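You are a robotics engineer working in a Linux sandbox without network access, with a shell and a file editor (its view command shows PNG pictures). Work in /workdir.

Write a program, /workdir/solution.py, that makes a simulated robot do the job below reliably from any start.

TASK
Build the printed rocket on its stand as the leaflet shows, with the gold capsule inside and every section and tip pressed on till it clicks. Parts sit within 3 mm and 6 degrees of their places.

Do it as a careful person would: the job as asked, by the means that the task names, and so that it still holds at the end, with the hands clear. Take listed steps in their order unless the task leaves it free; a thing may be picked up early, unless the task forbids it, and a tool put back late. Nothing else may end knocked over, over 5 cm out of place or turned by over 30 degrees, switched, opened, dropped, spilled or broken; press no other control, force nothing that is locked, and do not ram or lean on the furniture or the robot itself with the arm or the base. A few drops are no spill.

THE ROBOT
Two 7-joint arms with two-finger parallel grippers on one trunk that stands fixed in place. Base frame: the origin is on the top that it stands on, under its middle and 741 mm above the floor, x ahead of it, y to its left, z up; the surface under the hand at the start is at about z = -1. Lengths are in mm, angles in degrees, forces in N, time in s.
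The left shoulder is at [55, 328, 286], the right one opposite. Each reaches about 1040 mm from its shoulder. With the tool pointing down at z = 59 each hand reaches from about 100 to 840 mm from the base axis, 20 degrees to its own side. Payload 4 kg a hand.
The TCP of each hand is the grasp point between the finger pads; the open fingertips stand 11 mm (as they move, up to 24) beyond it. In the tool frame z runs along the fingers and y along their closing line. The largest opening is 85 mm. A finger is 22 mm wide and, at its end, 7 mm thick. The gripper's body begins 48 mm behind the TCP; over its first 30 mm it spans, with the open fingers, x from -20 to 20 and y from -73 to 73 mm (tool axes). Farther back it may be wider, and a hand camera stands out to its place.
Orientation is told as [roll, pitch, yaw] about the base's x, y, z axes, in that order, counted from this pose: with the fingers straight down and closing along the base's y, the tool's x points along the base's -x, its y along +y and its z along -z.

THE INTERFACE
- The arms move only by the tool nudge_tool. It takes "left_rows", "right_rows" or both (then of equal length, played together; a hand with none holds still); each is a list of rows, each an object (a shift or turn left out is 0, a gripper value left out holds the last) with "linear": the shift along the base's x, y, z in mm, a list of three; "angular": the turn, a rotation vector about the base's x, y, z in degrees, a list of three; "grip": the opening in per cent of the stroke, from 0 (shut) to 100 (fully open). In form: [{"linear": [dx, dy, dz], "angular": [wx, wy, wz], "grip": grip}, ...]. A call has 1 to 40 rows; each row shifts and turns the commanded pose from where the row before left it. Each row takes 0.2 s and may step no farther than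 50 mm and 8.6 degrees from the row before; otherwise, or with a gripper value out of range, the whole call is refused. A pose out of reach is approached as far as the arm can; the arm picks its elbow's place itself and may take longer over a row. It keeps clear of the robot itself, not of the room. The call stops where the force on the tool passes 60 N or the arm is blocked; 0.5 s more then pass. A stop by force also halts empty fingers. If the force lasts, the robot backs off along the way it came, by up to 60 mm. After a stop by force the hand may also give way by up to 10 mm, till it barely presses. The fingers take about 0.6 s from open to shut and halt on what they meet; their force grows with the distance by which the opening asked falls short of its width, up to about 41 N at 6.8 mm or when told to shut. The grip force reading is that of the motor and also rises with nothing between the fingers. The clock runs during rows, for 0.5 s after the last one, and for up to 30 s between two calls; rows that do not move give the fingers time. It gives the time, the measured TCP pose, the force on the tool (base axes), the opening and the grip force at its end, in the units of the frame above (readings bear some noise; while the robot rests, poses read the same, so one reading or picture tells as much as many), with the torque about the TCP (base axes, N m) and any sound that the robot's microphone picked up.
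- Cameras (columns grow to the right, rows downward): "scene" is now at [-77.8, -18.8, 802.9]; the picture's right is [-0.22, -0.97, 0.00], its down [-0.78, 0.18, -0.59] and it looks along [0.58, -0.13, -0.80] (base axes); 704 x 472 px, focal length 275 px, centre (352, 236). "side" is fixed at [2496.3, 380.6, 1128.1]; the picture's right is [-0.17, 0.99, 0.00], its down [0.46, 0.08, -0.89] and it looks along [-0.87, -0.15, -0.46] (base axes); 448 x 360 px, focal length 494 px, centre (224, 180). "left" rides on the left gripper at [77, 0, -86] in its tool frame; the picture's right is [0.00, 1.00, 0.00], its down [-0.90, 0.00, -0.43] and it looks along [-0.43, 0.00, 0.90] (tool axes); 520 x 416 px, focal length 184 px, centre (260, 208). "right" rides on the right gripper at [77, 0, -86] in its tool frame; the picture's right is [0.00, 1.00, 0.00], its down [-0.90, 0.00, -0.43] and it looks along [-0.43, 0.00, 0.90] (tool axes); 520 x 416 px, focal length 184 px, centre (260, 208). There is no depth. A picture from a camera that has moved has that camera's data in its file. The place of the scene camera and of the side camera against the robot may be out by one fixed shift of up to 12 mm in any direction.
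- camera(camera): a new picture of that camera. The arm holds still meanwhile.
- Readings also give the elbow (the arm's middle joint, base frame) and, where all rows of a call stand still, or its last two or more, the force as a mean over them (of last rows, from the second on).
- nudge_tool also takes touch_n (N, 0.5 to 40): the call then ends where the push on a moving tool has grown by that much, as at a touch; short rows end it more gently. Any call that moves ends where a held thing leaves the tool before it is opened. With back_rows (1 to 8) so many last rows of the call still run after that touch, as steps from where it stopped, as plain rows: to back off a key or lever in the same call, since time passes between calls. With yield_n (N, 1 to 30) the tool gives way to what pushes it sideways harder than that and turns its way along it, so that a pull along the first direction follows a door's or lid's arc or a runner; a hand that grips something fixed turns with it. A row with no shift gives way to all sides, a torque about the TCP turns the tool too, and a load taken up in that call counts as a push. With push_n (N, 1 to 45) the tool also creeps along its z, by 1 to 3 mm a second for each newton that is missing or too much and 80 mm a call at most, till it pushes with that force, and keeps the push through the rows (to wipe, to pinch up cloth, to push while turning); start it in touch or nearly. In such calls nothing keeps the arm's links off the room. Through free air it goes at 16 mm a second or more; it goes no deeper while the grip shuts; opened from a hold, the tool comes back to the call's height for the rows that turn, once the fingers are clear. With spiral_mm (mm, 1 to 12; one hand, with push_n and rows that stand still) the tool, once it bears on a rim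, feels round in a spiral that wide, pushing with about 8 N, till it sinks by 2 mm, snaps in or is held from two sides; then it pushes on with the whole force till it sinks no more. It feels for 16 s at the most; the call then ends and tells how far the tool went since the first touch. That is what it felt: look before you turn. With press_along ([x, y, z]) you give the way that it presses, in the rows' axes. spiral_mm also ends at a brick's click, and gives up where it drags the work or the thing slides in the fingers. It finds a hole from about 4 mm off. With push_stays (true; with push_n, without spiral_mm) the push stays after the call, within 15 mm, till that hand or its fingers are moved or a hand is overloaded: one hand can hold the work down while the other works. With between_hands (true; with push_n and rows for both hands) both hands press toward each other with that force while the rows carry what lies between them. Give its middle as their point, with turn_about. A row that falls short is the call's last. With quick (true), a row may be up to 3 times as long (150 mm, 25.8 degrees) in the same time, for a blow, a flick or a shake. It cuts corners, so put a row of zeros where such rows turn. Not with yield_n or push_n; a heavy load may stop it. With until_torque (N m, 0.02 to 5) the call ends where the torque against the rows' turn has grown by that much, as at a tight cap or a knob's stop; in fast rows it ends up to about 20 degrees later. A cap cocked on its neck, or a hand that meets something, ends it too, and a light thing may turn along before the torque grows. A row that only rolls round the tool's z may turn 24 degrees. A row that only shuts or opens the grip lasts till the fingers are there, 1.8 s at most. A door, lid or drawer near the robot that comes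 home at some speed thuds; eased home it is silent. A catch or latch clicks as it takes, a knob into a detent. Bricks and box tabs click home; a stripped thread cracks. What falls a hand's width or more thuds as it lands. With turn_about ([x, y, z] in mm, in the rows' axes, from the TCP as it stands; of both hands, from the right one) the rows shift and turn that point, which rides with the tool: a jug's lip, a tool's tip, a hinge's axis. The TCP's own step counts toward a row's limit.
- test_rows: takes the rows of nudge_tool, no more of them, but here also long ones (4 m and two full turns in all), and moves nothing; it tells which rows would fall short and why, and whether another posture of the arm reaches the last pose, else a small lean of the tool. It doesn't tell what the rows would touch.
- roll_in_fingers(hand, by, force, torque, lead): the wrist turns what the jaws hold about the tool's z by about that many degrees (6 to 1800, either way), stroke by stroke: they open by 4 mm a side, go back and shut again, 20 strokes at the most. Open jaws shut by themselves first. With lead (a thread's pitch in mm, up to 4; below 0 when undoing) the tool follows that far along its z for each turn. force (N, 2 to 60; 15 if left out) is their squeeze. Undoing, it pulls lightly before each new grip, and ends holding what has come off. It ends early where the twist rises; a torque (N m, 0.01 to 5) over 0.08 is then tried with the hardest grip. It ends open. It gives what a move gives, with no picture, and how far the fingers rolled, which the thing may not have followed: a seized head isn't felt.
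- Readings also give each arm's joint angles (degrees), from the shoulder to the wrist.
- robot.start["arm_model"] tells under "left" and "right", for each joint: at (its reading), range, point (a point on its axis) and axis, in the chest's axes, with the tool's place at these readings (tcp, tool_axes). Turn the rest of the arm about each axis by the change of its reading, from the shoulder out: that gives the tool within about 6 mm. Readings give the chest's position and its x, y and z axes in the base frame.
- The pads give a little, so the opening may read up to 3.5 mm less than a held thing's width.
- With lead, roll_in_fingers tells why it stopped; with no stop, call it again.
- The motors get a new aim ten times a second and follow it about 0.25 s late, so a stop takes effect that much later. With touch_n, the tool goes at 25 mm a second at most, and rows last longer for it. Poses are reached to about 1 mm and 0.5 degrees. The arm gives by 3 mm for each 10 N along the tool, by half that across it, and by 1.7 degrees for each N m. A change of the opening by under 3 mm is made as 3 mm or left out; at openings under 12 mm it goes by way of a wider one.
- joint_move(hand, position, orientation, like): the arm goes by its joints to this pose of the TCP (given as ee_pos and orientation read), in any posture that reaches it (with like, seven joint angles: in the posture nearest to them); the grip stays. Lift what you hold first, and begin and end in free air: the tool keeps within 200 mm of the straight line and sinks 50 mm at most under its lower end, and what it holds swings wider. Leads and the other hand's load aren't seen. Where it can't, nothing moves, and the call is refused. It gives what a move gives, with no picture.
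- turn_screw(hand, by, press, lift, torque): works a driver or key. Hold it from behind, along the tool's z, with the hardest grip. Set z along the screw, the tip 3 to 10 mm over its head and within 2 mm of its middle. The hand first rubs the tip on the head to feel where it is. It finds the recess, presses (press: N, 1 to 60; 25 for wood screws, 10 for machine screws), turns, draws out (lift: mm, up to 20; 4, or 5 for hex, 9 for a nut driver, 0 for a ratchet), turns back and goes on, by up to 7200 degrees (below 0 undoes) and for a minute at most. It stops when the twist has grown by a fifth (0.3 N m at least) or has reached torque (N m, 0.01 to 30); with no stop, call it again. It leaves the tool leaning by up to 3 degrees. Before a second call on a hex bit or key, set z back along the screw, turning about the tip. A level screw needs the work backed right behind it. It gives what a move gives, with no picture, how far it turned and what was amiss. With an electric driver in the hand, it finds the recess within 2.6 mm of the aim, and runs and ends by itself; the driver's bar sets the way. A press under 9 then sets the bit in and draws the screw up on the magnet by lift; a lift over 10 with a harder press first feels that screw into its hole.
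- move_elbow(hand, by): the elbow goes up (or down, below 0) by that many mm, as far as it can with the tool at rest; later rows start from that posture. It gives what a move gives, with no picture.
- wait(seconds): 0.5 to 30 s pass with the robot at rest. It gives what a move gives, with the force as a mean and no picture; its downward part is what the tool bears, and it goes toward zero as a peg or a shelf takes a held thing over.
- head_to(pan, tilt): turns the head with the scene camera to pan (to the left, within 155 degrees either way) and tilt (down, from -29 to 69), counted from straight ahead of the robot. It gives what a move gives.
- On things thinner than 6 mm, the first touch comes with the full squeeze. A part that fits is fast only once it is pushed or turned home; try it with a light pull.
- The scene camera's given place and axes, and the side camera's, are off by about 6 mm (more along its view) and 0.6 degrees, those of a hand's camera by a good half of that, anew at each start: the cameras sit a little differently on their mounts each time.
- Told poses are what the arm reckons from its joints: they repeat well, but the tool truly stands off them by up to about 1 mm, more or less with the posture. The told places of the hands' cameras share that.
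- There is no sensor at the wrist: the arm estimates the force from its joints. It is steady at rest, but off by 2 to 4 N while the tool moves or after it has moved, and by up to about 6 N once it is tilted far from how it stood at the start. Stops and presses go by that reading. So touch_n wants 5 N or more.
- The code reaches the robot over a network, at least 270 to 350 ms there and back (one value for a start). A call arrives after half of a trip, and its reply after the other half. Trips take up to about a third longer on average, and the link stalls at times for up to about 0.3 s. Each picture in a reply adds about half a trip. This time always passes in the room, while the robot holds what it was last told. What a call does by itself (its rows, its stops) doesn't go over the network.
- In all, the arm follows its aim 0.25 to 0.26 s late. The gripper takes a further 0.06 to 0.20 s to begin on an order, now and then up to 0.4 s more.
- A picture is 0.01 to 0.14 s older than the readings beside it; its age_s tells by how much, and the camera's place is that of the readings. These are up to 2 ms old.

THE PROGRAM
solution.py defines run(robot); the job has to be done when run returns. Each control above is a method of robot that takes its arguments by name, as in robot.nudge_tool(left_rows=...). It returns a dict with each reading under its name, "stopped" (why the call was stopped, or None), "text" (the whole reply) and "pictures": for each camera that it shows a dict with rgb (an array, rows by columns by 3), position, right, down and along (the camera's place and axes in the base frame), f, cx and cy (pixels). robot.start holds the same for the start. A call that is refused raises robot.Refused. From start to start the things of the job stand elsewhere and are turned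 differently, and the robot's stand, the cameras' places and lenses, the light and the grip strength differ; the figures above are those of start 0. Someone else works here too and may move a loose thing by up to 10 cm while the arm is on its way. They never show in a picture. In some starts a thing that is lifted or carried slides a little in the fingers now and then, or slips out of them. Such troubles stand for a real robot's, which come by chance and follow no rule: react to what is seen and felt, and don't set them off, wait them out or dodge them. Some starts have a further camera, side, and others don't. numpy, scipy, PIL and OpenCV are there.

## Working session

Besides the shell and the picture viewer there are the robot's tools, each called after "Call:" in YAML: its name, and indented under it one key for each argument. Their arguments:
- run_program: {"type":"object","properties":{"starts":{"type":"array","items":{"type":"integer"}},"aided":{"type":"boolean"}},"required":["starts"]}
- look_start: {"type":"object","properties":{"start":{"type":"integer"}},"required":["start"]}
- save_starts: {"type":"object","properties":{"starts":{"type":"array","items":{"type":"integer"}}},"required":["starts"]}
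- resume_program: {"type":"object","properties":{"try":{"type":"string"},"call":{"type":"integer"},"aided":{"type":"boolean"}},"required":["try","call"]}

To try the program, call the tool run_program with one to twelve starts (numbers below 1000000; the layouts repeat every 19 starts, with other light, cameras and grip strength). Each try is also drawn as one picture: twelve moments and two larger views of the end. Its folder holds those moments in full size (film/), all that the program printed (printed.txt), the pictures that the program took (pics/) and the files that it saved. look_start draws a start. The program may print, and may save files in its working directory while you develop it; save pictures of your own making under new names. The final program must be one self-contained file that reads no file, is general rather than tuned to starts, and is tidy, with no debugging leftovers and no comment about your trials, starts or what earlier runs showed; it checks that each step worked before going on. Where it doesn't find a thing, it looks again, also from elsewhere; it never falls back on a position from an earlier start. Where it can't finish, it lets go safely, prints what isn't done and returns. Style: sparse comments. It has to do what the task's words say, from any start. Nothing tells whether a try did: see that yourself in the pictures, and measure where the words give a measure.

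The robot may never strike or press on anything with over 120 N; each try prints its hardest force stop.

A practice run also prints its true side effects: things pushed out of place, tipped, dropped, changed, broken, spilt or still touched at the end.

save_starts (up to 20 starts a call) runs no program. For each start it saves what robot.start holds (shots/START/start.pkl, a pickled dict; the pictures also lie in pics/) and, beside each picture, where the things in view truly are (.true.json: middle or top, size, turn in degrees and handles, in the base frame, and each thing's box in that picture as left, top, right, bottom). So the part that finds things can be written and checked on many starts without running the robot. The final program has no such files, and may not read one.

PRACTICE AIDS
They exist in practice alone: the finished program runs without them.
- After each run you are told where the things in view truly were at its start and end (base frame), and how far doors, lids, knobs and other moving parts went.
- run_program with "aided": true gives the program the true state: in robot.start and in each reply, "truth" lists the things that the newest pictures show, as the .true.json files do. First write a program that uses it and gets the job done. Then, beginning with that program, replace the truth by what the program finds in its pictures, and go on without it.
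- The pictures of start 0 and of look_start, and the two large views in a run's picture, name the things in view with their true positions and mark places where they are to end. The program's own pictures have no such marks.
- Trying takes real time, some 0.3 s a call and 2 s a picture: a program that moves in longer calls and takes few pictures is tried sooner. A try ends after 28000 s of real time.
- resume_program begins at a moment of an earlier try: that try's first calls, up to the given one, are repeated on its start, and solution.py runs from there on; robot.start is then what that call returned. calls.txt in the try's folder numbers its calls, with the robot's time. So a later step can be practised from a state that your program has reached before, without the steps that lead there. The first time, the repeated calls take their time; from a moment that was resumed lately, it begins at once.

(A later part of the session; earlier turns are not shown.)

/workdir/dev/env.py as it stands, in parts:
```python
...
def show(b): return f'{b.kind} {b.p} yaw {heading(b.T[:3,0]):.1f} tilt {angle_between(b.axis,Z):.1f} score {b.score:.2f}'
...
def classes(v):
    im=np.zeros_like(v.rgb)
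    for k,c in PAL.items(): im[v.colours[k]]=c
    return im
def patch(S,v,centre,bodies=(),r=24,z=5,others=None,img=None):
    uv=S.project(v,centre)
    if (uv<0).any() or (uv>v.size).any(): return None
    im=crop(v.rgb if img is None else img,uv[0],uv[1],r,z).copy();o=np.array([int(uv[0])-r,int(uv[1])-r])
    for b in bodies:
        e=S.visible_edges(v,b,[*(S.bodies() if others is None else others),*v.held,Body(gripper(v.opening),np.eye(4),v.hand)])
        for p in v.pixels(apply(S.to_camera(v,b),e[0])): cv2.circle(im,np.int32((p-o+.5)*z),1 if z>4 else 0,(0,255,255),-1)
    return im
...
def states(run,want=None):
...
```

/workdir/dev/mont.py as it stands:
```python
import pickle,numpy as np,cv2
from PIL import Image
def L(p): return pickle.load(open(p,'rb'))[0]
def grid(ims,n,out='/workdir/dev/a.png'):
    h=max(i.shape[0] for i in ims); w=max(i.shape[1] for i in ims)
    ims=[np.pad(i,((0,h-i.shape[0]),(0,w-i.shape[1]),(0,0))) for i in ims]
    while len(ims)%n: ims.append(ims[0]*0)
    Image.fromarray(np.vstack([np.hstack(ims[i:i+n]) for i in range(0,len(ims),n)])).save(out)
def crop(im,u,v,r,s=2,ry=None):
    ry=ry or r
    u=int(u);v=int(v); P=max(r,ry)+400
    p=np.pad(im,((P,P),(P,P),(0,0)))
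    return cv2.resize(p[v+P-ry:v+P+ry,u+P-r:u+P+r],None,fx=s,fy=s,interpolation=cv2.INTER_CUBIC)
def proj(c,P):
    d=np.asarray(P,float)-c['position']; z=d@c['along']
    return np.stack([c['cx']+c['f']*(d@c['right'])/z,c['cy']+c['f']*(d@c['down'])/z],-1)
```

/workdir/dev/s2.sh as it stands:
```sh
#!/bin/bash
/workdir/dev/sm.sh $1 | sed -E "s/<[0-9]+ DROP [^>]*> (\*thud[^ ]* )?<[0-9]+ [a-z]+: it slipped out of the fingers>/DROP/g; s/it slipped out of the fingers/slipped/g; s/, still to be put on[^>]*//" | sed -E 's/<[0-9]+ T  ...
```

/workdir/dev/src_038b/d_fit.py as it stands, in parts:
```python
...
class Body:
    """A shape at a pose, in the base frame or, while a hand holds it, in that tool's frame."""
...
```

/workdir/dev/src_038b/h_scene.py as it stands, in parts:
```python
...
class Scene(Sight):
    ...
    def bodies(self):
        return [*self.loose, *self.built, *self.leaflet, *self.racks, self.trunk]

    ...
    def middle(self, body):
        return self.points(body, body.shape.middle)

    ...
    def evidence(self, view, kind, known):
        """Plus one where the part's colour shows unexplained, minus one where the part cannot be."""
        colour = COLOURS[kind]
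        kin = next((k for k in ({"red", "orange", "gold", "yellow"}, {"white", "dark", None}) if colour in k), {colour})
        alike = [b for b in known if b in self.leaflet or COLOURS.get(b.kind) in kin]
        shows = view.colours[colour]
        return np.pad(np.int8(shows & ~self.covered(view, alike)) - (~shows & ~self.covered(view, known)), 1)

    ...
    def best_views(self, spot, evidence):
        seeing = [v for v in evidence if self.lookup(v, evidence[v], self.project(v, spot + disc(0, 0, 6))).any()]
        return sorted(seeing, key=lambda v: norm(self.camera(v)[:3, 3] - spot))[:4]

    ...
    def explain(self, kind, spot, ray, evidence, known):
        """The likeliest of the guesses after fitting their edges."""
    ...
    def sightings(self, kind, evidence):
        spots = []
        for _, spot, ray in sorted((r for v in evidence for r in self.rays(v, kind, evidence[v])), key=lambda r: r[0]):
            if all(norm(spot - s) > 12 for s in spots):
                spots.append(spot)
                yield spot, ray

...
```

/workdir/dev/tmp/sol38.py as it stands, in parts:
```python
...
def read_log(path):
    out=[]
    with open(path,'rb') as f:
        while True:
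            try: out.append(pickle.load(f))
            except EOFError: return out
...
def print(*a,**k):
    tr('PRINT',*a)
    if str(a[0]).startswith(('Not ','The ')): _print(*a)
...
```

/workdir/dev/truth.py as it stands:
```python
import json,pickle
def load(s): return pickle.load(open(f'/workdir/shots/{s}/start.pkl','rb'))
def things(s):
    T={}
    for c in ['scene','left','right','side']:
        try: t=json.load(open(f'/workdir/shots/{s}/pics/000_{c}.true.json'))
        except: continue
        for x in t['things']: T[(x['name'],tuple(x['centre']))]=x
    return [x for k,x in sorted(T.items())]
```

Call:
run_program:
  starts: [19,33,34,35,36,37,39,40]
  aided: true

```text
start 19: the program ran to its end; ended at 1337 s after 611 calls; force stops 0; side effects: none; picture: runs/040_start19/film.png
truly, at the start (base frame, mm): rocket stand middle [695.0, 85.0, 19.0], turned 10.0 degrees; tail section middle [522.0, -209.0, 30.0], turned -65.0 degrees; fin middle [230.0, -78.0, 27.0], turned -16.0 degrees; fin middle [240.0, -41.0, 27.0], turned -16.0 degrees; fin middle [251.0, -4.0, 27.0], turned -16.0 degrees; fin middle [261.0, 34.0, 27.0], turned -16.0 degrees; capsule middle [674.0, -162.0, 12.0], turned 90.0 degrees; booster middle [626.0, -226.0, 36.0], turned 107.0 degrees; booster middle [781.0, -78.0, 36.0], turned 169.0 degrees; collar middle [351.0, 100.0, 10.0], turned -167.0 degrees; tank section middle [599.0, -101.0, 23.0], turned 53.0 degrees; band middle [849.0, 145.0, 10.0], turned 7.0 degrees; cabin section middle [947.0, 133.0, 17.0], turned -56.0 degrees; nose cone middle [530.0, 30.0, 21.0], turned 5.0 degrees; booster tip middle [477.0, -127.0, 9.0], turned 41.0 degrees; booster tip middle [379.0, -140.0, 9.0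], turned -89.0 degrees
truly, at the end (base frame, mm): rocket stand middle [695.0, 84.0, 19.0], turned 10.0 degrees; tail section middle [696.0, 84.0, 54.0], turned 10.0 degrees; fin middle [703.0, 45.0, 52.0], turned -80.0 degrees; fin middle [689.0, 123.0, 52.0], turned 100.0 degrees; fin middle [657.0, 77.0, 52.0], turned -170.0 degrees; booster middle [672.0, 50.0, 60.0], turned -167.0 degrees; booster middle [719.0, 118.0, 60.0], turned -114.0 degrees; collar middle [696.0, 84.0, 88.0], turned 143.0 degrees; tank section middle [696.0, 84.0, 115.0], turned 75.0 degrees; band middle [696.0, 84.0, 141.0], turned 33.0 degrees; cabin section middle [696.0, 84.0, 163.0], turned -31.0 degrees; nose cone middle [696.0, 84.0, 203.0], turned 90.0 degrees; booster tip middle [719.0, 118.0, 104.0], turned -107.0 degrees; booster tip middle [672.0, 50.0, 104.0], turned -143.0 degrees; leaflet middle [473.0, 279.0, 135.0], turned 3.0 degrees
The rocket is built.

start 33: the program ran to its end; ended at 929 s after 470 calls; force stops 0; side effects: none; picture: runs/040_start33/film.png
truly, at the start (base frame, mm): rocket stand middle [371.0, -250.0, 14.0], turned 45.0 degrees; tail section middle [125.0, -85.0, 24.0], turned 173.0 degrees; fin middle [217.0, -104.0, 21.0], turned -11.0 degrees; fin middle [224.0, -65.0, 21.0], turned -11.0 degrees; fin middle [232.0, -27.0, 21.0], turned -11.0 degrees; fin middle [239.0, 12.0, 21.0], turned -11.0 degrees; capsule middle [600.0, -194.0, 7.0], turned 105.0 degrees; booster middle [724.0, -105.0, 30.0], turned -16.0 degrees; booster middle [561.0, 22.0, 30.0], turned -125.0 degrees; collar middle [505.0, -244.0, 6.0], turned -38.0 degrees; tank section middle [623.0, -306.0, 17.0], turned 39.0 degrees;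 band middle [413.0, 26.0, 6.0], turned -79.0 degrees; cabin section middle [643.0, -1.0, 12.0], turned -143.0 degrees; nose cone middle [498.0, -83.0, 16.0], turned -105.0 degrees; booster tip middle [307.0, 35.0, 5.0], turned 97.0 degrees; booster tip middle [82.0, -151.0, 5.0], turned 155.0 degrees
truly, at the end (base frame, mm): rocket stand middle [370.0, -250.0, 14.0], turned 45.0 degrees; tail section middle [370.0, -250.0, 46.0], turned 135.0 degrees; fin middle [396.0, -224.0, 44.0], turned 45.0 degrees; fin middle [396.0, -275.0, 44.0], turned -45.0 degrees; fin middle [345.0, -276.0, 44.0], turned -135.0 degrees; fin middle [345.0, -224.0, 44.0], turned 135.0 degrees; capsule middle [600.0, -194.0, 7.0], turned 105.0 degrees; booster middle [370.0, -211.0, 51.0], turned -91.0 degrees; booster middle [371.0, -288.0, 51.0], turned -110.0 degrees; collar middle [370.0, -250.0, 77.0], turned -37.0 degrees; tank section middle [370.0, -250.0, 102.0], turned 40.0 degrees; band middle [370.0, -250.0, 126.0], turned -123.0 degrees; cabin section middle [370.0, -250.0, 146.0], turned 143.0 degrees; nose cone middle [498.0, -83.0, 16.0], turned -105.0 degrees; booster tip middle [371.0, -212.0, 92.0], turned 50.0 degrees; booster tip middle [371.0, -288.0, 92.0], turned -77.0 degrees
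Not done, still to be put on: capsule, nose

start 34: the program ran to its end; ended at 1261 s after 608 calls; force stops 0; side effects: none; picture: runs/040_start34/film.png
truly, at the start (base frame, mm): rocket stand middle [244.0, 83.0, 13.0], turned -116.0 degrees; tail section middle [443.0, 204.0, 23.0], turned -166.0 degrees; fin middle [298.0, 297.0, 20.0], turned -96.0 degrees; fin middle [335.0, 293.0, 20.0], turned -96.0 degrees; fin middle [371.0, 290.0, 20.0], turned -96.0 degrees; fin middle [408.0, 286.0, 20.0], turned -96.0 degrees; capsule middle [344.0, -119.0, 5.0], turned 10.0 degrees; booster middle [429.0, -171.0, 29.0], turned -48.0 degrees; booster middle [203.0, -130.0, 29.0], turned -148.0 degrees; collar middle [290.0, 214.0, 4.0], turned -174.0 degrees; tank section middle [131.0, -169.0, 16.0], turned -22.0 degrees; band middle [123.0, -57.0, 4.0], turned 43.0 degrees; cabin section middle [358.0, -218.0, 10.0], turned 136.0 degrees; nose cone middle [378.0, 22.0, 14.0], turned -128.0 degrees; booster tip middle [185.0, 392.0, 2.0], turned -16.0 degrees; booster tip middle [406.0, 393.0, 2.0], turned 69.0 degrees
truly, at the end (base frame, mm): rocket stand middle [244.0, 84.0, 13.0], turned -116.0 degrees; tail section middle [244.0, 84.0, 47.0], turned -116.0 degrees; fin middle [227.0, 48.0, 45.0], turned -116.0 degrees; fin middle [279.0, 67.0, 45.0], turned -26.0 degrees; fin middle [209.0, 101.0, 45.0], turned 154.0 degrees; fin middle [261.0, 119.0, 45.0], turned 64.0 degrees; booster middle [257.0, 46.0, 52.0], turned -14.0 degrees; booster middle [231.0, 122.0, 52.0], turned -128.0 degrees; collar middle [244.0, 84.0, 80.0], turned 161.0 degrees; tank section middle [244.0, 84.0, 107.0], turned -93.0 degrees; band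 middle [244.0, 84.0, 133.0], turned 47.0 degrees; cabin section middle [244.0, 84.0, 154.0], turned 80.0 degrees; nose cone middle [244.0, 84.0, 193.0], turned -134.0 degrees; booster tip middle [257.0, 46.0, 96.0], turned -38.0 degrees; booster tip middle [231.0, 122.0, 97.0], turned 45.0 degrees; fin holder middle [354.0, 292.0, 0.0], turned -96.0 degrees
The rocket is built.

start 35: the program ran to its end; ended at 1263 s after 599 calls; force stops 0; side effects: none; picture: runs/040_start35/film.png
truly, at the start (base frame, mm): rocket stand middle [252.0, -253.0, 9.0], turned -108.0 degrees; tail section middle [319.0, -43.0, 19.0], turned -11.0 degrees; fin middle [226.0, 55.0, 16.0], turned -66.0 degrees; fin middle [263.0, 71.0, 16.0], turned -66.0 degrees; fin middle [300.0, 88.0, 16.0], turned -66.0 degrees; fin middle [338.0, 104.0, 16.0], turned -66.0 degrees; capsule middle [235.0, -56.0, 2.0], turned 99.0 degrees; booster middle [451.0, -357.0, 25.0], turned 155.0 degrees; booster middle [331.0, -499.0, 25.0], turned -1.0 degrees; collar middle [375.0, 198.0, 1.0], turned -8.0 degrees; tank section middle [383.0, -282.0, 12.0], turned 179.0 degrees; band middle [341.0, -396.0, 1.0], turned -44.0 degrees; cabin section middle [434.0, -178.0, 7.0], turned 7.0 degrees; nose cone middle [151.0, -380.0, 11.0], turned -28.0 degrees; booster tip middle [433.0, 131.0, 0.0], turned 8.0 degrees; booster tip middle [385.0, -63.0, 0.0], turned 163.0 degrees
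truly, at the end (base frame, mm): rocket stand middle [252.0, -253.0, 9.0], turned -108.0 degrees; tail section middle [252.0, -253.0, 41.0], turned -18.0 degrees; fin middle [264.0, -218.0, 39.0], turned 72.0 degrees; fin middle [218.0, -242.0, 39.0], turned 162.0 degrees; fin middle [241.0, -287.0, 39.0], turned -108.0 degrees; fin middle [287.0, -264.0, 39.0], turned -18.0 degrees; booster middle [270.0, -287.0, 46.0], turned 92.0 degrees; booster middle [235.0, -220.0, 46.0], turned 89.0 degrees; collar middle [252.0, -253.0, 72.0], turned 123.0 degrees; tank section middle [252.0, -253.0, 97.0], turned 130.0 degrees; band middle [252.0, -253.0, 121.0], turned -17.0 degrees; cabin section middle [252.0, -253.0, 141.0], turned 18.0 degrees; nose cone middle [252.0, -253.0, 178.0], turned 34.0 degrees; booster tip middle [270.0, -287.0, 87.0], turned -62.0 degrees; booster tip middle [235.0, -220.0, 87.0], turned 68.0 degrees; fin holder middle [281.0, 80.0, -2.0], turned -66.0 degrees
The rocket is built.

start 36: the program ran to its end; ended at 1184 s after 581 calls; force stops 0; side effects: none; picture: runs/040_start36/film.png
truly, at the start (base frame, mm): rocket stand middle [461.0, -160.0, 17.0], turned 108.0 degrees; tail section middle [538.0, -23.0, 26.0], turned 58.0 degrees; fin middle [325.0, -33.0, 23.0], turned 2.0 degrees; fin middle [324.0, 7.0, 23.0], turned 2.0 degrees; fin middle [322.0, 47.0, 23.0], turned 2.0 degrees; fin middle [320.0, 88.0, 23.0], turned 2.0 degrees; capsule middle [612.0, 94.0, 11.0], turned 19.0 degrees; booster middle [674.0, -129.0, 31.0], turned -38.0 degrees; booster middle [616.0, -125.0, 31.0], turned -76.0 degrees; collar middle [666.0, 26.0, 9.0], turned 163.0 degrees; tank section middle [488.0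, 96.0, 20.0], turned -133.0 degrees; band middle [852.0, -61.0, 9.0], turned -78.0 degrees; cabin section middle [775.0, 96.0, 15.0], turned 28.0 degrees; nose cone middle [929.0, -43.0, 18.0], turned 69.0 degrees; booster tip middle [441.0, -39.0, 8.0], turned 111.0 degrees; booster tip middle [252.0, 21.0, 8.0], turned -26.0 degrees
truly, at the end (base frame, mm): rocket stand middle [461.0, -160.0, 17.0], turned 108.0 degrees; tail section middle [461.0, -160.0, 47.0], turned 18.0 degrees; fin middle [429.0, -170.0, 45.0], turned -162.0 degrees; fin middle [472.0, -192.0, 45.0], turned -72.0 degrees; fin middle [451.0, -127.0, 45.0], turned 108.0 degrees; fin middle [494.0, -149.0, 45.0], turned 18.0 degrees; booster middle [430.0, -144.0, 52.0], turned -65.0 degrees; booster middle [493.0, -176.0, 52.0], turned 62.0 degrees; collar middle [461.0, -160.0, 76.0], turned 152.0 degrees; tank section middle [461.0, -160.0, 99.0], turned -130.0 degrees; band middle [461.0, -160.0, 122.0], turned 164.0 degrees; cabin section middle [461.0, -160.0, 140.0], turned -73.0 degrees; nose cone middle [461.0, -160.0, 174.0], turned -173.0 degrees; booster tip middle [430.0, -144.0, 90.0], turned 97.0 degrees
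The rocket is built.

start 37: the program ran to its end; ended at 931 s after 483 calls; force stops 0; side effects: none; picture: runs/040_start37/film.png
truly, at the start (base frame, mm): rocket stand middle [534.0, -17.0, 13.0], turned 93.0 degrees; tail section middle [521.0, -252.0, 23.0], turned 13.0 degrees; fin middle [243.0, -110.0, 19.0], turned -22.0 degrees; fin middle [257.0, -77.0, 19.0], turned -22.0 degrees; fin middle [271.0, -43.0, 19.0], turned -22.0 degrees; fin middle [285.0, -10.0, 19.0], turned -22.0 degrees; capsule middle [662.0, -132.0, 5.0], turned 105.0 degrees; booster middle [710.0, -291.0, 28.0], turned -114.0 degrees; booster middle [559.0, -160.0, 28.0], turned 81.0 degrees; collar middle [409.0, -129.0, 4.0], turned 136.0 degrees; tank section middle [818.0, -66.0, 16.0], turned -162.0 degrees; band middle [640.0, -216.0, 4.0], turned -94.0 degrees; cabin section middle [659.0, -44.0, 10.0], turned 21.0 degrees; nose cone middle [405.0, -37.0, 14.0], turned 161.0 degrees; booster tip middle [361.0, -250.0, 3.0], turned 28.0 degrees; booster tip middle [317.0, 55.0, 3.0], turned -135.0 degrees
truly, at the end (base frame, mm): rocket stand middle [535.0, -16.0, 13.0], turned 93.0 degrees; tail section middle [535.0, -16.0, 45.0], turned 93.0 degrees; fin middle [538.0, -54.0, 44.0], turned -87.0 degrees; fin middle [533.0, 22.0, 44.0], turned 93.0 degrees; fin middle [497.0, -18.0, 44.0], turned -177.0 degrees; capsule middle [536.0, -16.0, 171.0], turned 108.0 degrees; booster middle [505.0, 10.0, 51.0], turned -121.0 degrees; booster middle [564.0, -42.0, 51.0], turned 55.0 degrees; collar middle [535.0, -16.0, 78.0], turned 169.0 degrees; tank section middle [535.0, -16.0, 104.0], turned 156.0 degrees; band middle [535.0, -16.0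, 129.0], turned -92.0 degrees; cabin section middle [535.0, -16.0, 149.0], turned 9.0 degrees; nose cone middle [535.0, -16.0, 188.0], turned -163.0 degrees; booster tip middle [506.0, 10.0, 95.0], turned -165.0 degrees; leaflet middle [489.0, 225.0, 127.0], turned 1.0 degrees
The rocket is built.

start 39: the program ran to its end; ended at 1079 s after 551 calls; force stops 0; side effects: none; picture: runs/040_start39/film.png
truly, at the start (base frame, mm): rocket stand middle [623.0, -13.0, 20.0], turned 2.0 degrees; tail section middle [496.0, 27.0, 31.0], turned -9.0 degrees; fin middle [459.0, -179.0, 27.0], turned 28.0 degrees; fin middle [442.0, -146.0, 27.0], turned 28.0 degrees; fin middle [425.0, -113.0, 27.0], turned 28.0 degrees; fin middle [408.0, -81.0, 27.0], turned 28.0 degrees; capsule middle [572.0, 94.0, 12.0], turned -132.0 degrees; booster middle [952.0, -16.0, 37.0], turned -133.0 degrees; booster middle [873.0, -53.0, 37.0], turned 55.0 degrees; collar middle [281.0, -3.0, 11.0], turned -49.0 degrees; tank section middle [754.0, 15.0, 23.0], turned -174.0 degrees; band middle [683.0, -199.0, 11.0], turned 66.0 degrees; cabin section middle [592.0, -123.0, 18.0], turned 57.0 degrees; nose cone middle [878.0, 67.0, 21.0], turned -128.0 degrees; booster tip middle [299.0, -167.0, 10.0], turned 141.0 degrees; booster tip middle [247.0, -67.0, 10.0], turned 118.0 degrees
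truly, at the end (base frame, mm): rocket stand middle [623.0, -13.0, 20.0], turned 3.0 degrees; tail section middle [623.0, -12.0, 54.0], turned 3.0 degrees; fin middle [625.0, -52.0, 53.0], turned -87.0 degrees; fin middle [584.0, -14.0, 53.0], turned -177.0 degrees; fin middle [622.0, 27.0, 53.0], turned 93.0 degrees; fin middle [663.0, -10.0, 53.0], turned 3.0 degrees; booster middle [651.0, 18.0, 60.0], turned -19.0 degrees; booster middle [595.0, -43.0, 60.0], turned 88.0 degrees; collar middle [623.0, -12.0, 89.0], turned -105.0 degrees; tank section middle [623.0, -12.0, 115.0], turned -156.0 degrees; band middle [623.0, -12.0, 142.0], turned 84.0 degrees; cabin section middle [623.0, -12.0, 163.0], turned 45.0 degrees; nose cone middle [623.0, -12.0, 203.0], turned 137.0 degrees; booster tip middle [651.0, 18.0, 105.0], turned -46.0 degrees; booster tip middle [595.0, -43.0, 105.0], turned -99.0 degrees; leaflet middle [553.0, 284.0, 134.0], turned -13.0 degrees
The rocket is built.

start 40: the program ran to its end; ended at 1008 s after 515 calls; force stops 0; side effects: none; picture: runs/040_start40/film.png
truly, at the start (base frame, mm): rocket stand middle [546.0, -171.0, 10.0], turned 66.0 degrees; tail section middle [374.0, -207.0, 20.0], turned -174.0 degrees; fin middle [297.0, -125.0, 17.0], turned 23.0 degrees; fin middle [282.0, -88.0, 17.0], turned 23.0 degrees; fin middle [266.0, -51.0, 17.0], turned 23.0 degrees; fin middle [250.0, -15.0, 17.0], turned 23.0 degrees; capsule middle [700.0, -136.0, 3.0], turned 74.0 degrees; booster middle [930.0, -69.0, 25.0], turned -161.0 degrees; booster middle [853.0, -12.0, 25.0], turned 83.0 degrees; collar middle [700.0, -9.0, 2.0], turned 100.0 degrees; tank section middle [796.0, -44.0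, 13.0], turned 122.0 degrees; band middle [398.0, 42.0, 2.0], turned 13.0 degrees; cabin section middle [607.0, -37.0, 8.0], turned -125.0 degrees; nose cone middle [861.0, -196.0, 11.0], turned 37.0 degrees; booster tip middle [508.0, -37.0, 1.0], turned 171.0 degrees; booster tip middle [254.0, 159.0, 1.0], turned 131.0 degrees
truly, at the end (base frame, mm): rocket stand middle [546.0, -171.0, 10.0], turned 66.0 degrees; tail section middle [546.0, -171.0, 41.0], turned 155.0 degrees; fin middle [578.0, -186.0, 39.0], turned -25.0 degrees; fin middle [561.0, -139.0, 39.0], turned 65.0 degrees; fin middle [513.0, -156.0, 39.0], turned 155.0 degrees; fin middle [531.0, -203.0, 39.0], turned -115.0 degrees; capsule middle [546.0, -171.0, 159.0], turned 109.0 degrees; booster middle [533.0, -136.0, 46.0], turned -66.0 degrees; booster middle [559.0, -206.0, 46.0], turned 179.0 degrees; collar middle [546.0, -171.0, 72.0], turned 92.0 degrees; tank section middle [546.0, -171.0, 96.0], turned -173.0 degrees; band middle [546.0, -171.0, 120.0], turned -26.0 degrees; cabin section middle [546.0, -171.0, 139.0], turned -119.0 degrees; nose cone middle [546.0, -171.0, 175.0], turned 10.0 degrees; booster tip middle [533.0, -136.0, 87.0], turned 122.0 degrees; booster tip middle [559.0, -206.0, 87.0], turned -88.0 degrees
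The rocket is built.
```

```bash
cd /workdir/dev && ./s2.sh 040 | cut -c1-900
```

```text
== 040_start19
|29:tai R15/15 REPLAN |32:tai search R15/15 |64:fin R15/15 *thud1 <75 fin: slipped> |77:fin search R15/15 |167:fin stage R3/3 |188:fin stage R53/38 <198 fin: slipped> |201:fin search stage R45/45 REPLAN |216:fin search stage R53/38 |297:boo L23/23 v [0.1 0.1 0.6] 0.50 |317:boo L23/23 p12/0.0 |343:tip R61/55 p19/2.0 *21 p36/5.1 |383:tip stage R14/6 |400:tip R44/50 p19/3.0 *19 p36/4.5 |432:tan R15/15 SLID |568:nos L32/60 <611 The rocket is built.>
== 040_start33
|199:tip stage R20/14 |219:tip R59/55 p19/2.0 *25 p36/3.9 |257:tip stage R4/4 |275:tip L56/60 p19/2.4 *20 p36/3.3 |453:cap stage drag <453 capsule: the capsule is out of reach> |454:cap stage drag <454 capsule: the capsule is out of reach> |455:cap stage drag <455 capsule: the capsule is out of reach> |456:cap stage drag <456 capsule: the capsule is out of reach> |457:cap stage drag <457 capsule: the capsule is out of reach> |458:cap stage drag <458 capsule: the capsule is out of reach> |459:cap stage drag <459 capsule: the capsule is out of reach> |460:cap stage drag <460 capsule: the capsule is out of reach> |461:cap stage drag <461 capsule: the capsule is out of reach> |462:cap stage drag <462 capsule: the capsule is out of reach> |463:cap stage drag <463 capsule: the capsule is out of reach> |464:cap stage drag <464 capsule: the capsule is out of reach> |465:cap stage drag <465 capsu
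== 040_start34
|27:tai R0/0 REPLAN |113:fin R15/15 REPLAN |119:fin R7/7 REPLAN |166:fin R8/8 p12/0.0 |193:col R8/7 REPLAN |269:tip R59/55 REPLAN |274:tip R59/55 p19/2.2 *25 p36/3.6 |317:tip stage R26/26 REPLAN |321:tip stage R21/21 |346:tip L61/55 *15 p19/4.4 p36/0.0 |451:cab L7/7 SLID |492:cap L0/0 REPLAN |495:cap L0/0 p12/0.0 |530:nos L35/60 REPLAN |533:nos R35/60 p20/0.0 press *24 p44/-0.1 <608 The rocket is built.>
== 040_start35
|139:fin L0/0 <148 fin: slipped> |150:fin search L9/0 |180:col L0/0 *thud1 <190 collar: slipped> |192:col search stage L47/45 |297:tip R56/60 p19/1.7 *16 p36/3.5 |333:tip stage R1/1 |350:tip R56/60 p19/1.9 *29 p36/4.1 |500:nos stage R32/13 |519:nos R40/53 REPLAN |523:nos R53/60 <594 The rocket is built.>
== 040_start36
|52:fin search R0/0 p12/0.1 |121:fin R0/0 p12/0.6 |234:tip R54/60 p19/1.4 *23 p36/4.2 |268:tip stage R49/43 |286:tip R0/0 p19/2.6 *17 p36/2.9 |478:nos stage R38/36 |499:nos R32/60 REPLAN |504:nos R56/60 <580 The rocket is built.>
== 040_start37
|198:tip L54/60 *16 p36/4.0 |236:tip R59/55 p19/2.9 *14 p36/2.8 |422:nos R32/60 <483 The rocket is built.>
== 040_start39
|51:fin R8/7 p12/0.4 |190:boo stage R45/45 <203 T [ 1.2 -0.3  3. ] tilt 1/2 booster> |207:boo R15/15 <217 booster: slipped> |219:boo search R15/15 |247:tip R59/55 p19/2.1 *16 p36/4.3 |280:tip stage R49/43 |298:tip R5/5 p19/3.1 *21 p36/4.5 |476:nos L39/52 <550 The rocket is built.>
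== 040_start40
|216:tip R54/60 *12 p19/4.0 p36/0.0 |244:tip stage R1/1 |262:tip R56/60 p19/2.7 *10 p36/1.4 |409:nos stage R20/13 |427:nos R35/60 REPLAN |431:nos stage R1/0 |457:nos R53/60 <515 The rocket is built.>
```

```bash
cd /workdir/dev && sed -n 1,22p ../runs/040_start33/trace.txt | cut -c1-110; cat > q.py <<'EOF'
exec(open('env.py').read())
prev=None
for e in read_log('/workdir/runs/040_start33/states.pkl'):
    c=[Body(*b) for b in e[4]['loose'] if b[0] in('capsule',)]
    s=' '.join(show(b) for b in c)
    if s!=prev: print(e[0],s)
    prev=s
EOF
python3 q.py
```

```text
[20] calibrate 
[29]  survey -> scale 0.991 floor -4.5
   stand [ 370.6 -249.9   -4.5] yaw 45.0 tilt 0.0 q0.58
   nose [524.7 -89.9  17.6] yaw -15.5 tilt 92.0 q0.75
   fin [194.  -98.6  -0.4] yaw -10.5 tilt 0.0 q0.60
   fin [201.9 -60.5  -0.3] yaw -10.4 tilt 0.0 q0.67
   fin [217.2  17.   -0.4] yaw -12.8 tilt 0.0 q0.60
   fin [209.5 -21.8  -0.3] yaw -11.1 tilt 0.0 q0.68
   tank [ 622.8 -305.5   -4.3] yaw -0.0 tilt 0.0 q0.80
   booster [ 724.8 -104.7   -4.6] yaw 0.0 tilt 0.0 q0.79
   booster [561.2  22.7  -4.4] yaw -0.0 tilt 0.0 q0.78
   tip [303.7  24.1  10.6] yaw -107.6 tilt 114.0 q0.68
   tip [  90.6 -160.1   10.6] yaw -48.8 tilt 114.0 q0.69
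   band [413.3  26.2  -4.5] yaw -0.0 tilt 0.0 q0.67
   capsule [21.2 66.7  2.6] yaw 175.6 tilt 90.0 q0.57
   collar [ 505.  -243.4   -4.5] yaw 0.0 tilt 0.0 q0.74
   tail [125.  -84.7  -4.4] yaw -7.2 tilt 0.0 q0.62
   cabin [643.4  -0.4  -4.5] yaw 0.0 tilt 0.0 q0.74 cpu 22
[29] add =========== tail
[29] pick tail [125.  -84.7  -4.4] yaw -7.2 tilt 0.0 q0.62 right cost 38 lean 15/15 w 43.6
[33]  confirm -> True tail [125.2 -85.   -4.5] yaw -6.9 tilt 0.0 q0.76
[35]  confirm -> True tail [125.3 -84.9  -4.5] yaw -6.8 tilt 0.0 q0.69
6 
20 capsule [21.2 66.7  2.3] yaw 175.6 tilt 90.0 score 0.00
29 capsule [21.2 66.7  2.6] yaw 175.6 tilt 90.0 score 0.00
```

```bash
cd /workdir/dev && cat sv.py; cat ov.py; cat > q.py <<'EOF'
exec(open('env.py').read())
E=list(states('040_start33',lambda e:e[0]<=20))
S=E[-1][1];V=[e[2] for e in E]
S.loose=[b for b in S.loose if b.kind!='capsule']
known=S.bodies();ev={v:S.evidence(v,'capsule',known) for v in V};ims=[]
for spot,ray in S.sightings('capsule',ev):
    b=S.explain('capsule',spot,ray,ev,known)
    if b:
        print(spot,show(b),'q %.2f seen %.0f gain %.0f'%(b.quality,b.seen,b.gain))
        if b.quality>.35:
            for v in S.best_views(b.p,ev)[:3]: ims+=[patch(S,v,S.middle(b),[b],14,6),patch(S,v,S.middle(b),[],14,6,img=classes(v))]
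grid([i for i in ims if i is not None],6)
EOF
python3 q.py
```

```text
# sv.py RUNPREFIX... : survey regression on logged pictures
exec(open('env.py').read())
import sys,re
for run in sorted(r for a in sys.argv[1:] for r in glob.glob(f'/workdir/runs/{a}*')):
    n0=int(re.search(r'\[(\d+)\] calibrate',open(run+'/trace.txt').read())[1]);V=[];st=int(run.split('start')[-1])
    for n,S,v in states(run.split('/')[-1]):
        if n>n0: break
        if not V: S0=S
        v.drift=np.zeros(3);V.append(v)
    S=S0;S.scale,S.floor=1.0,-4.0;t=time.time()
    S.find_leaflet(V);S.find_stand(V);S.find_leaflet(V);S.find_missing(V)
    B,s,z0=true_bodies(st);o=compare(S,S.loose,B,s)
    print(run[14:],re.sub(r'(tan|boo|tip|ban|cap|col|tai|cab) 0\.[5-9]\d(?! !!) ?','',o),'low'*sum(b.kind=='fin' and not S.rack(b) for b in S.loose),'%.0fs'%(time.time()-t),flush=True)
# ov.py RUN n1 n2 ... [- u v r zoom] : overlays
exec(open('/workdir/dev/env.py').read())
import sys
def state(run,n):
    run=sorted(glob.glob(f'/workdir/runs/{run}*'))[0]
    st=[e for e in read_log(run+'/states.pkl') if e[0]==n][-1]
    with open(run+'/log.pkl','rb') as f:
        e0=e=pickle.load(f)
        while e[3]!=n: e=pickle.load(f)
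    _,mounts,scale,floor,G,leaf,racks,hand,tool,drift,op=st
    rig=Rig(Stub(_unpack(e0[2])));S=Scene(mounts,[a.shoulder for a in rig.arms.values()]);S.scale,S.floor=scale,floor
    for g in G: setattr(S,g,[Body(*b) for b in G[g]])
    S.leaflet=[Body(LEAFLET,T) for T in leaf];S.racks=[Body(RACK,T) for T in racks]
    v=View(hand,_unpack(e[2])['pictures'][hand],tool,op);v.drift=drift;v.held=S.held
    return S,v
def overlay(S,v,c,bodies=None,label=''):
    z=c[3];im=crop(v.rgb,c[0],c[1],int(c[2]),z,int(c[4]) if len(c)>4 else None).copy();o=np.array([int(c[0])-c[2],int(c[1])-(c[4] if len(c)>4 else c[2])])
    for b in S.loose+S.built+S.held if bodies is None else bodies:
        e=S.visible_edges(v,b,[*S.bodies(),*v.held,Body(gripper(v.opening),np.eye(4),v.hand)])
        for p in v.pixels(apply(S.to_camera(v,b),e[0])): cv2.circle(im,np.int32((p-o+.5)*z),1 if z>3 else 0,(0,255,0) if b.hand else (0,255,255),-1)
    cv2.putText(im,label,(3,14),0,.5,(0,255,255),1);return im
if __name__=='__main__':
    a=sys.argv[2:];c=[260,208,260,1.2,208]
    if '-' in a: i=a.index('-');c=[float(x) for x in a[i+1:]];a=a[:i]
    ims=[overlay(*state(sys.argv[1],int(n)),c,label=n) for n in a];grid(ims,max(1,min(len(ims),1300//ims[0].shape[1])))
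[ 598.7 -193.9    7.3] capsule [ 599.5 -193.6   -4.7] yaw 0.0 tilt 0.0 score 0.73 q 0.50 seen 114 gain 260
[308.6 311.5   7.3] capsule [307.3 309.9   2.3] yaw 20.1 tilt 90.0 score 0.06 q -0.01 seen 65 gain 79
[49.7 50.3  7.3] capsule [53.5 40.1  2.3] yaw 150.0 tilt 90.0 score 0.29 q 0.01 seen 6 gain 226
[16.8 68.3  7.3] capsule [21.2 66.7  2.3] yaw 175.6 tilt 90.0 score 0.62 q 0.57 seen 35 gain 203
[334.2 320.5   7.3] capsule [347.3 332.7   2.3] yaw -153.9 tilt 90.0 score 0.12 q 0.05 seen 22 gain 137
[-43.   51.4   7.3] capsule [-52.4  45.7  -4.7] yaw 0.0 tilt 0.0 score 0.00 q 0.00 seen 0 gain 251
[32.7 46.9  7.3] capsule [27.7 55.5  2.3] yaw -30.0 tilt 90.0 score 0.00 q -0.05 seen 0 gain 228
[932.4 341.8   7.3] capsule [925.4 347.8   2.3] yaw 170.9 tilt 90.0 score 0.24 q 0.10 seen 145 gain 227
[845.3 290.6   7.3] capsule [827.9 293.9   2.3] yaw -0.6 tilt 90.0 score 0.14 q 0.05 seen 44 gain 112
[1111.8  177.9    7.3] capsule [1116.2  170.     2.3] yaw 84.1 tilt 90.0 score 0.07 q 0.01 seen 148 gain 489
[1109.9  219.1    7.3] capsule [1122.2  211.8    2.3] yaw -19.3 tilt 90.0 score 0.13 q 0.08 seen 150 gain 701
[ 70.4 399.6   7.3] capsule [ 58.5 409.    2.3] yaw 134.8 tilt 90.0 score 0.24 q 0.19 seen 29 gain 226
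[908.9 335.2   7.3] capsule [932.2 341.9   2.3] yaw 116.8 tilt 90.0 score 0.05 q -0.02 seen 150 gain 136
[-91.1  37.8   7.3] capsule [-81.7  37.8  -4.7] yaw 0.0 tilt 0.0 score 0.00 q 0.00 seen 0 gain 144
[1111.9  203.2    7.3] capsule [1100.8  223.2    2.3] yaw 151.2 tilt 90.0 score 0.14 q 0.09 seen 142 gain 645
[1018.4  326.     7.3] capsule [1034.1  314.2    2.3] yaw -89.4 tilt 90.0 score 0.08 q -0.02 seen 179 gain 16
[1057.4  333.9    7.3] capsule [1048.5  326.8   -4.7] yaw -0.0 tilt 0.0 score 0.17 q 0.07 seen 171 gain 33
[991.6 318.6   7.3] capsule [989.6 335.3   2.3] yaw -18.3 tilt 90.0 score 0.10 q -0.00 seen 148 gain 110
```

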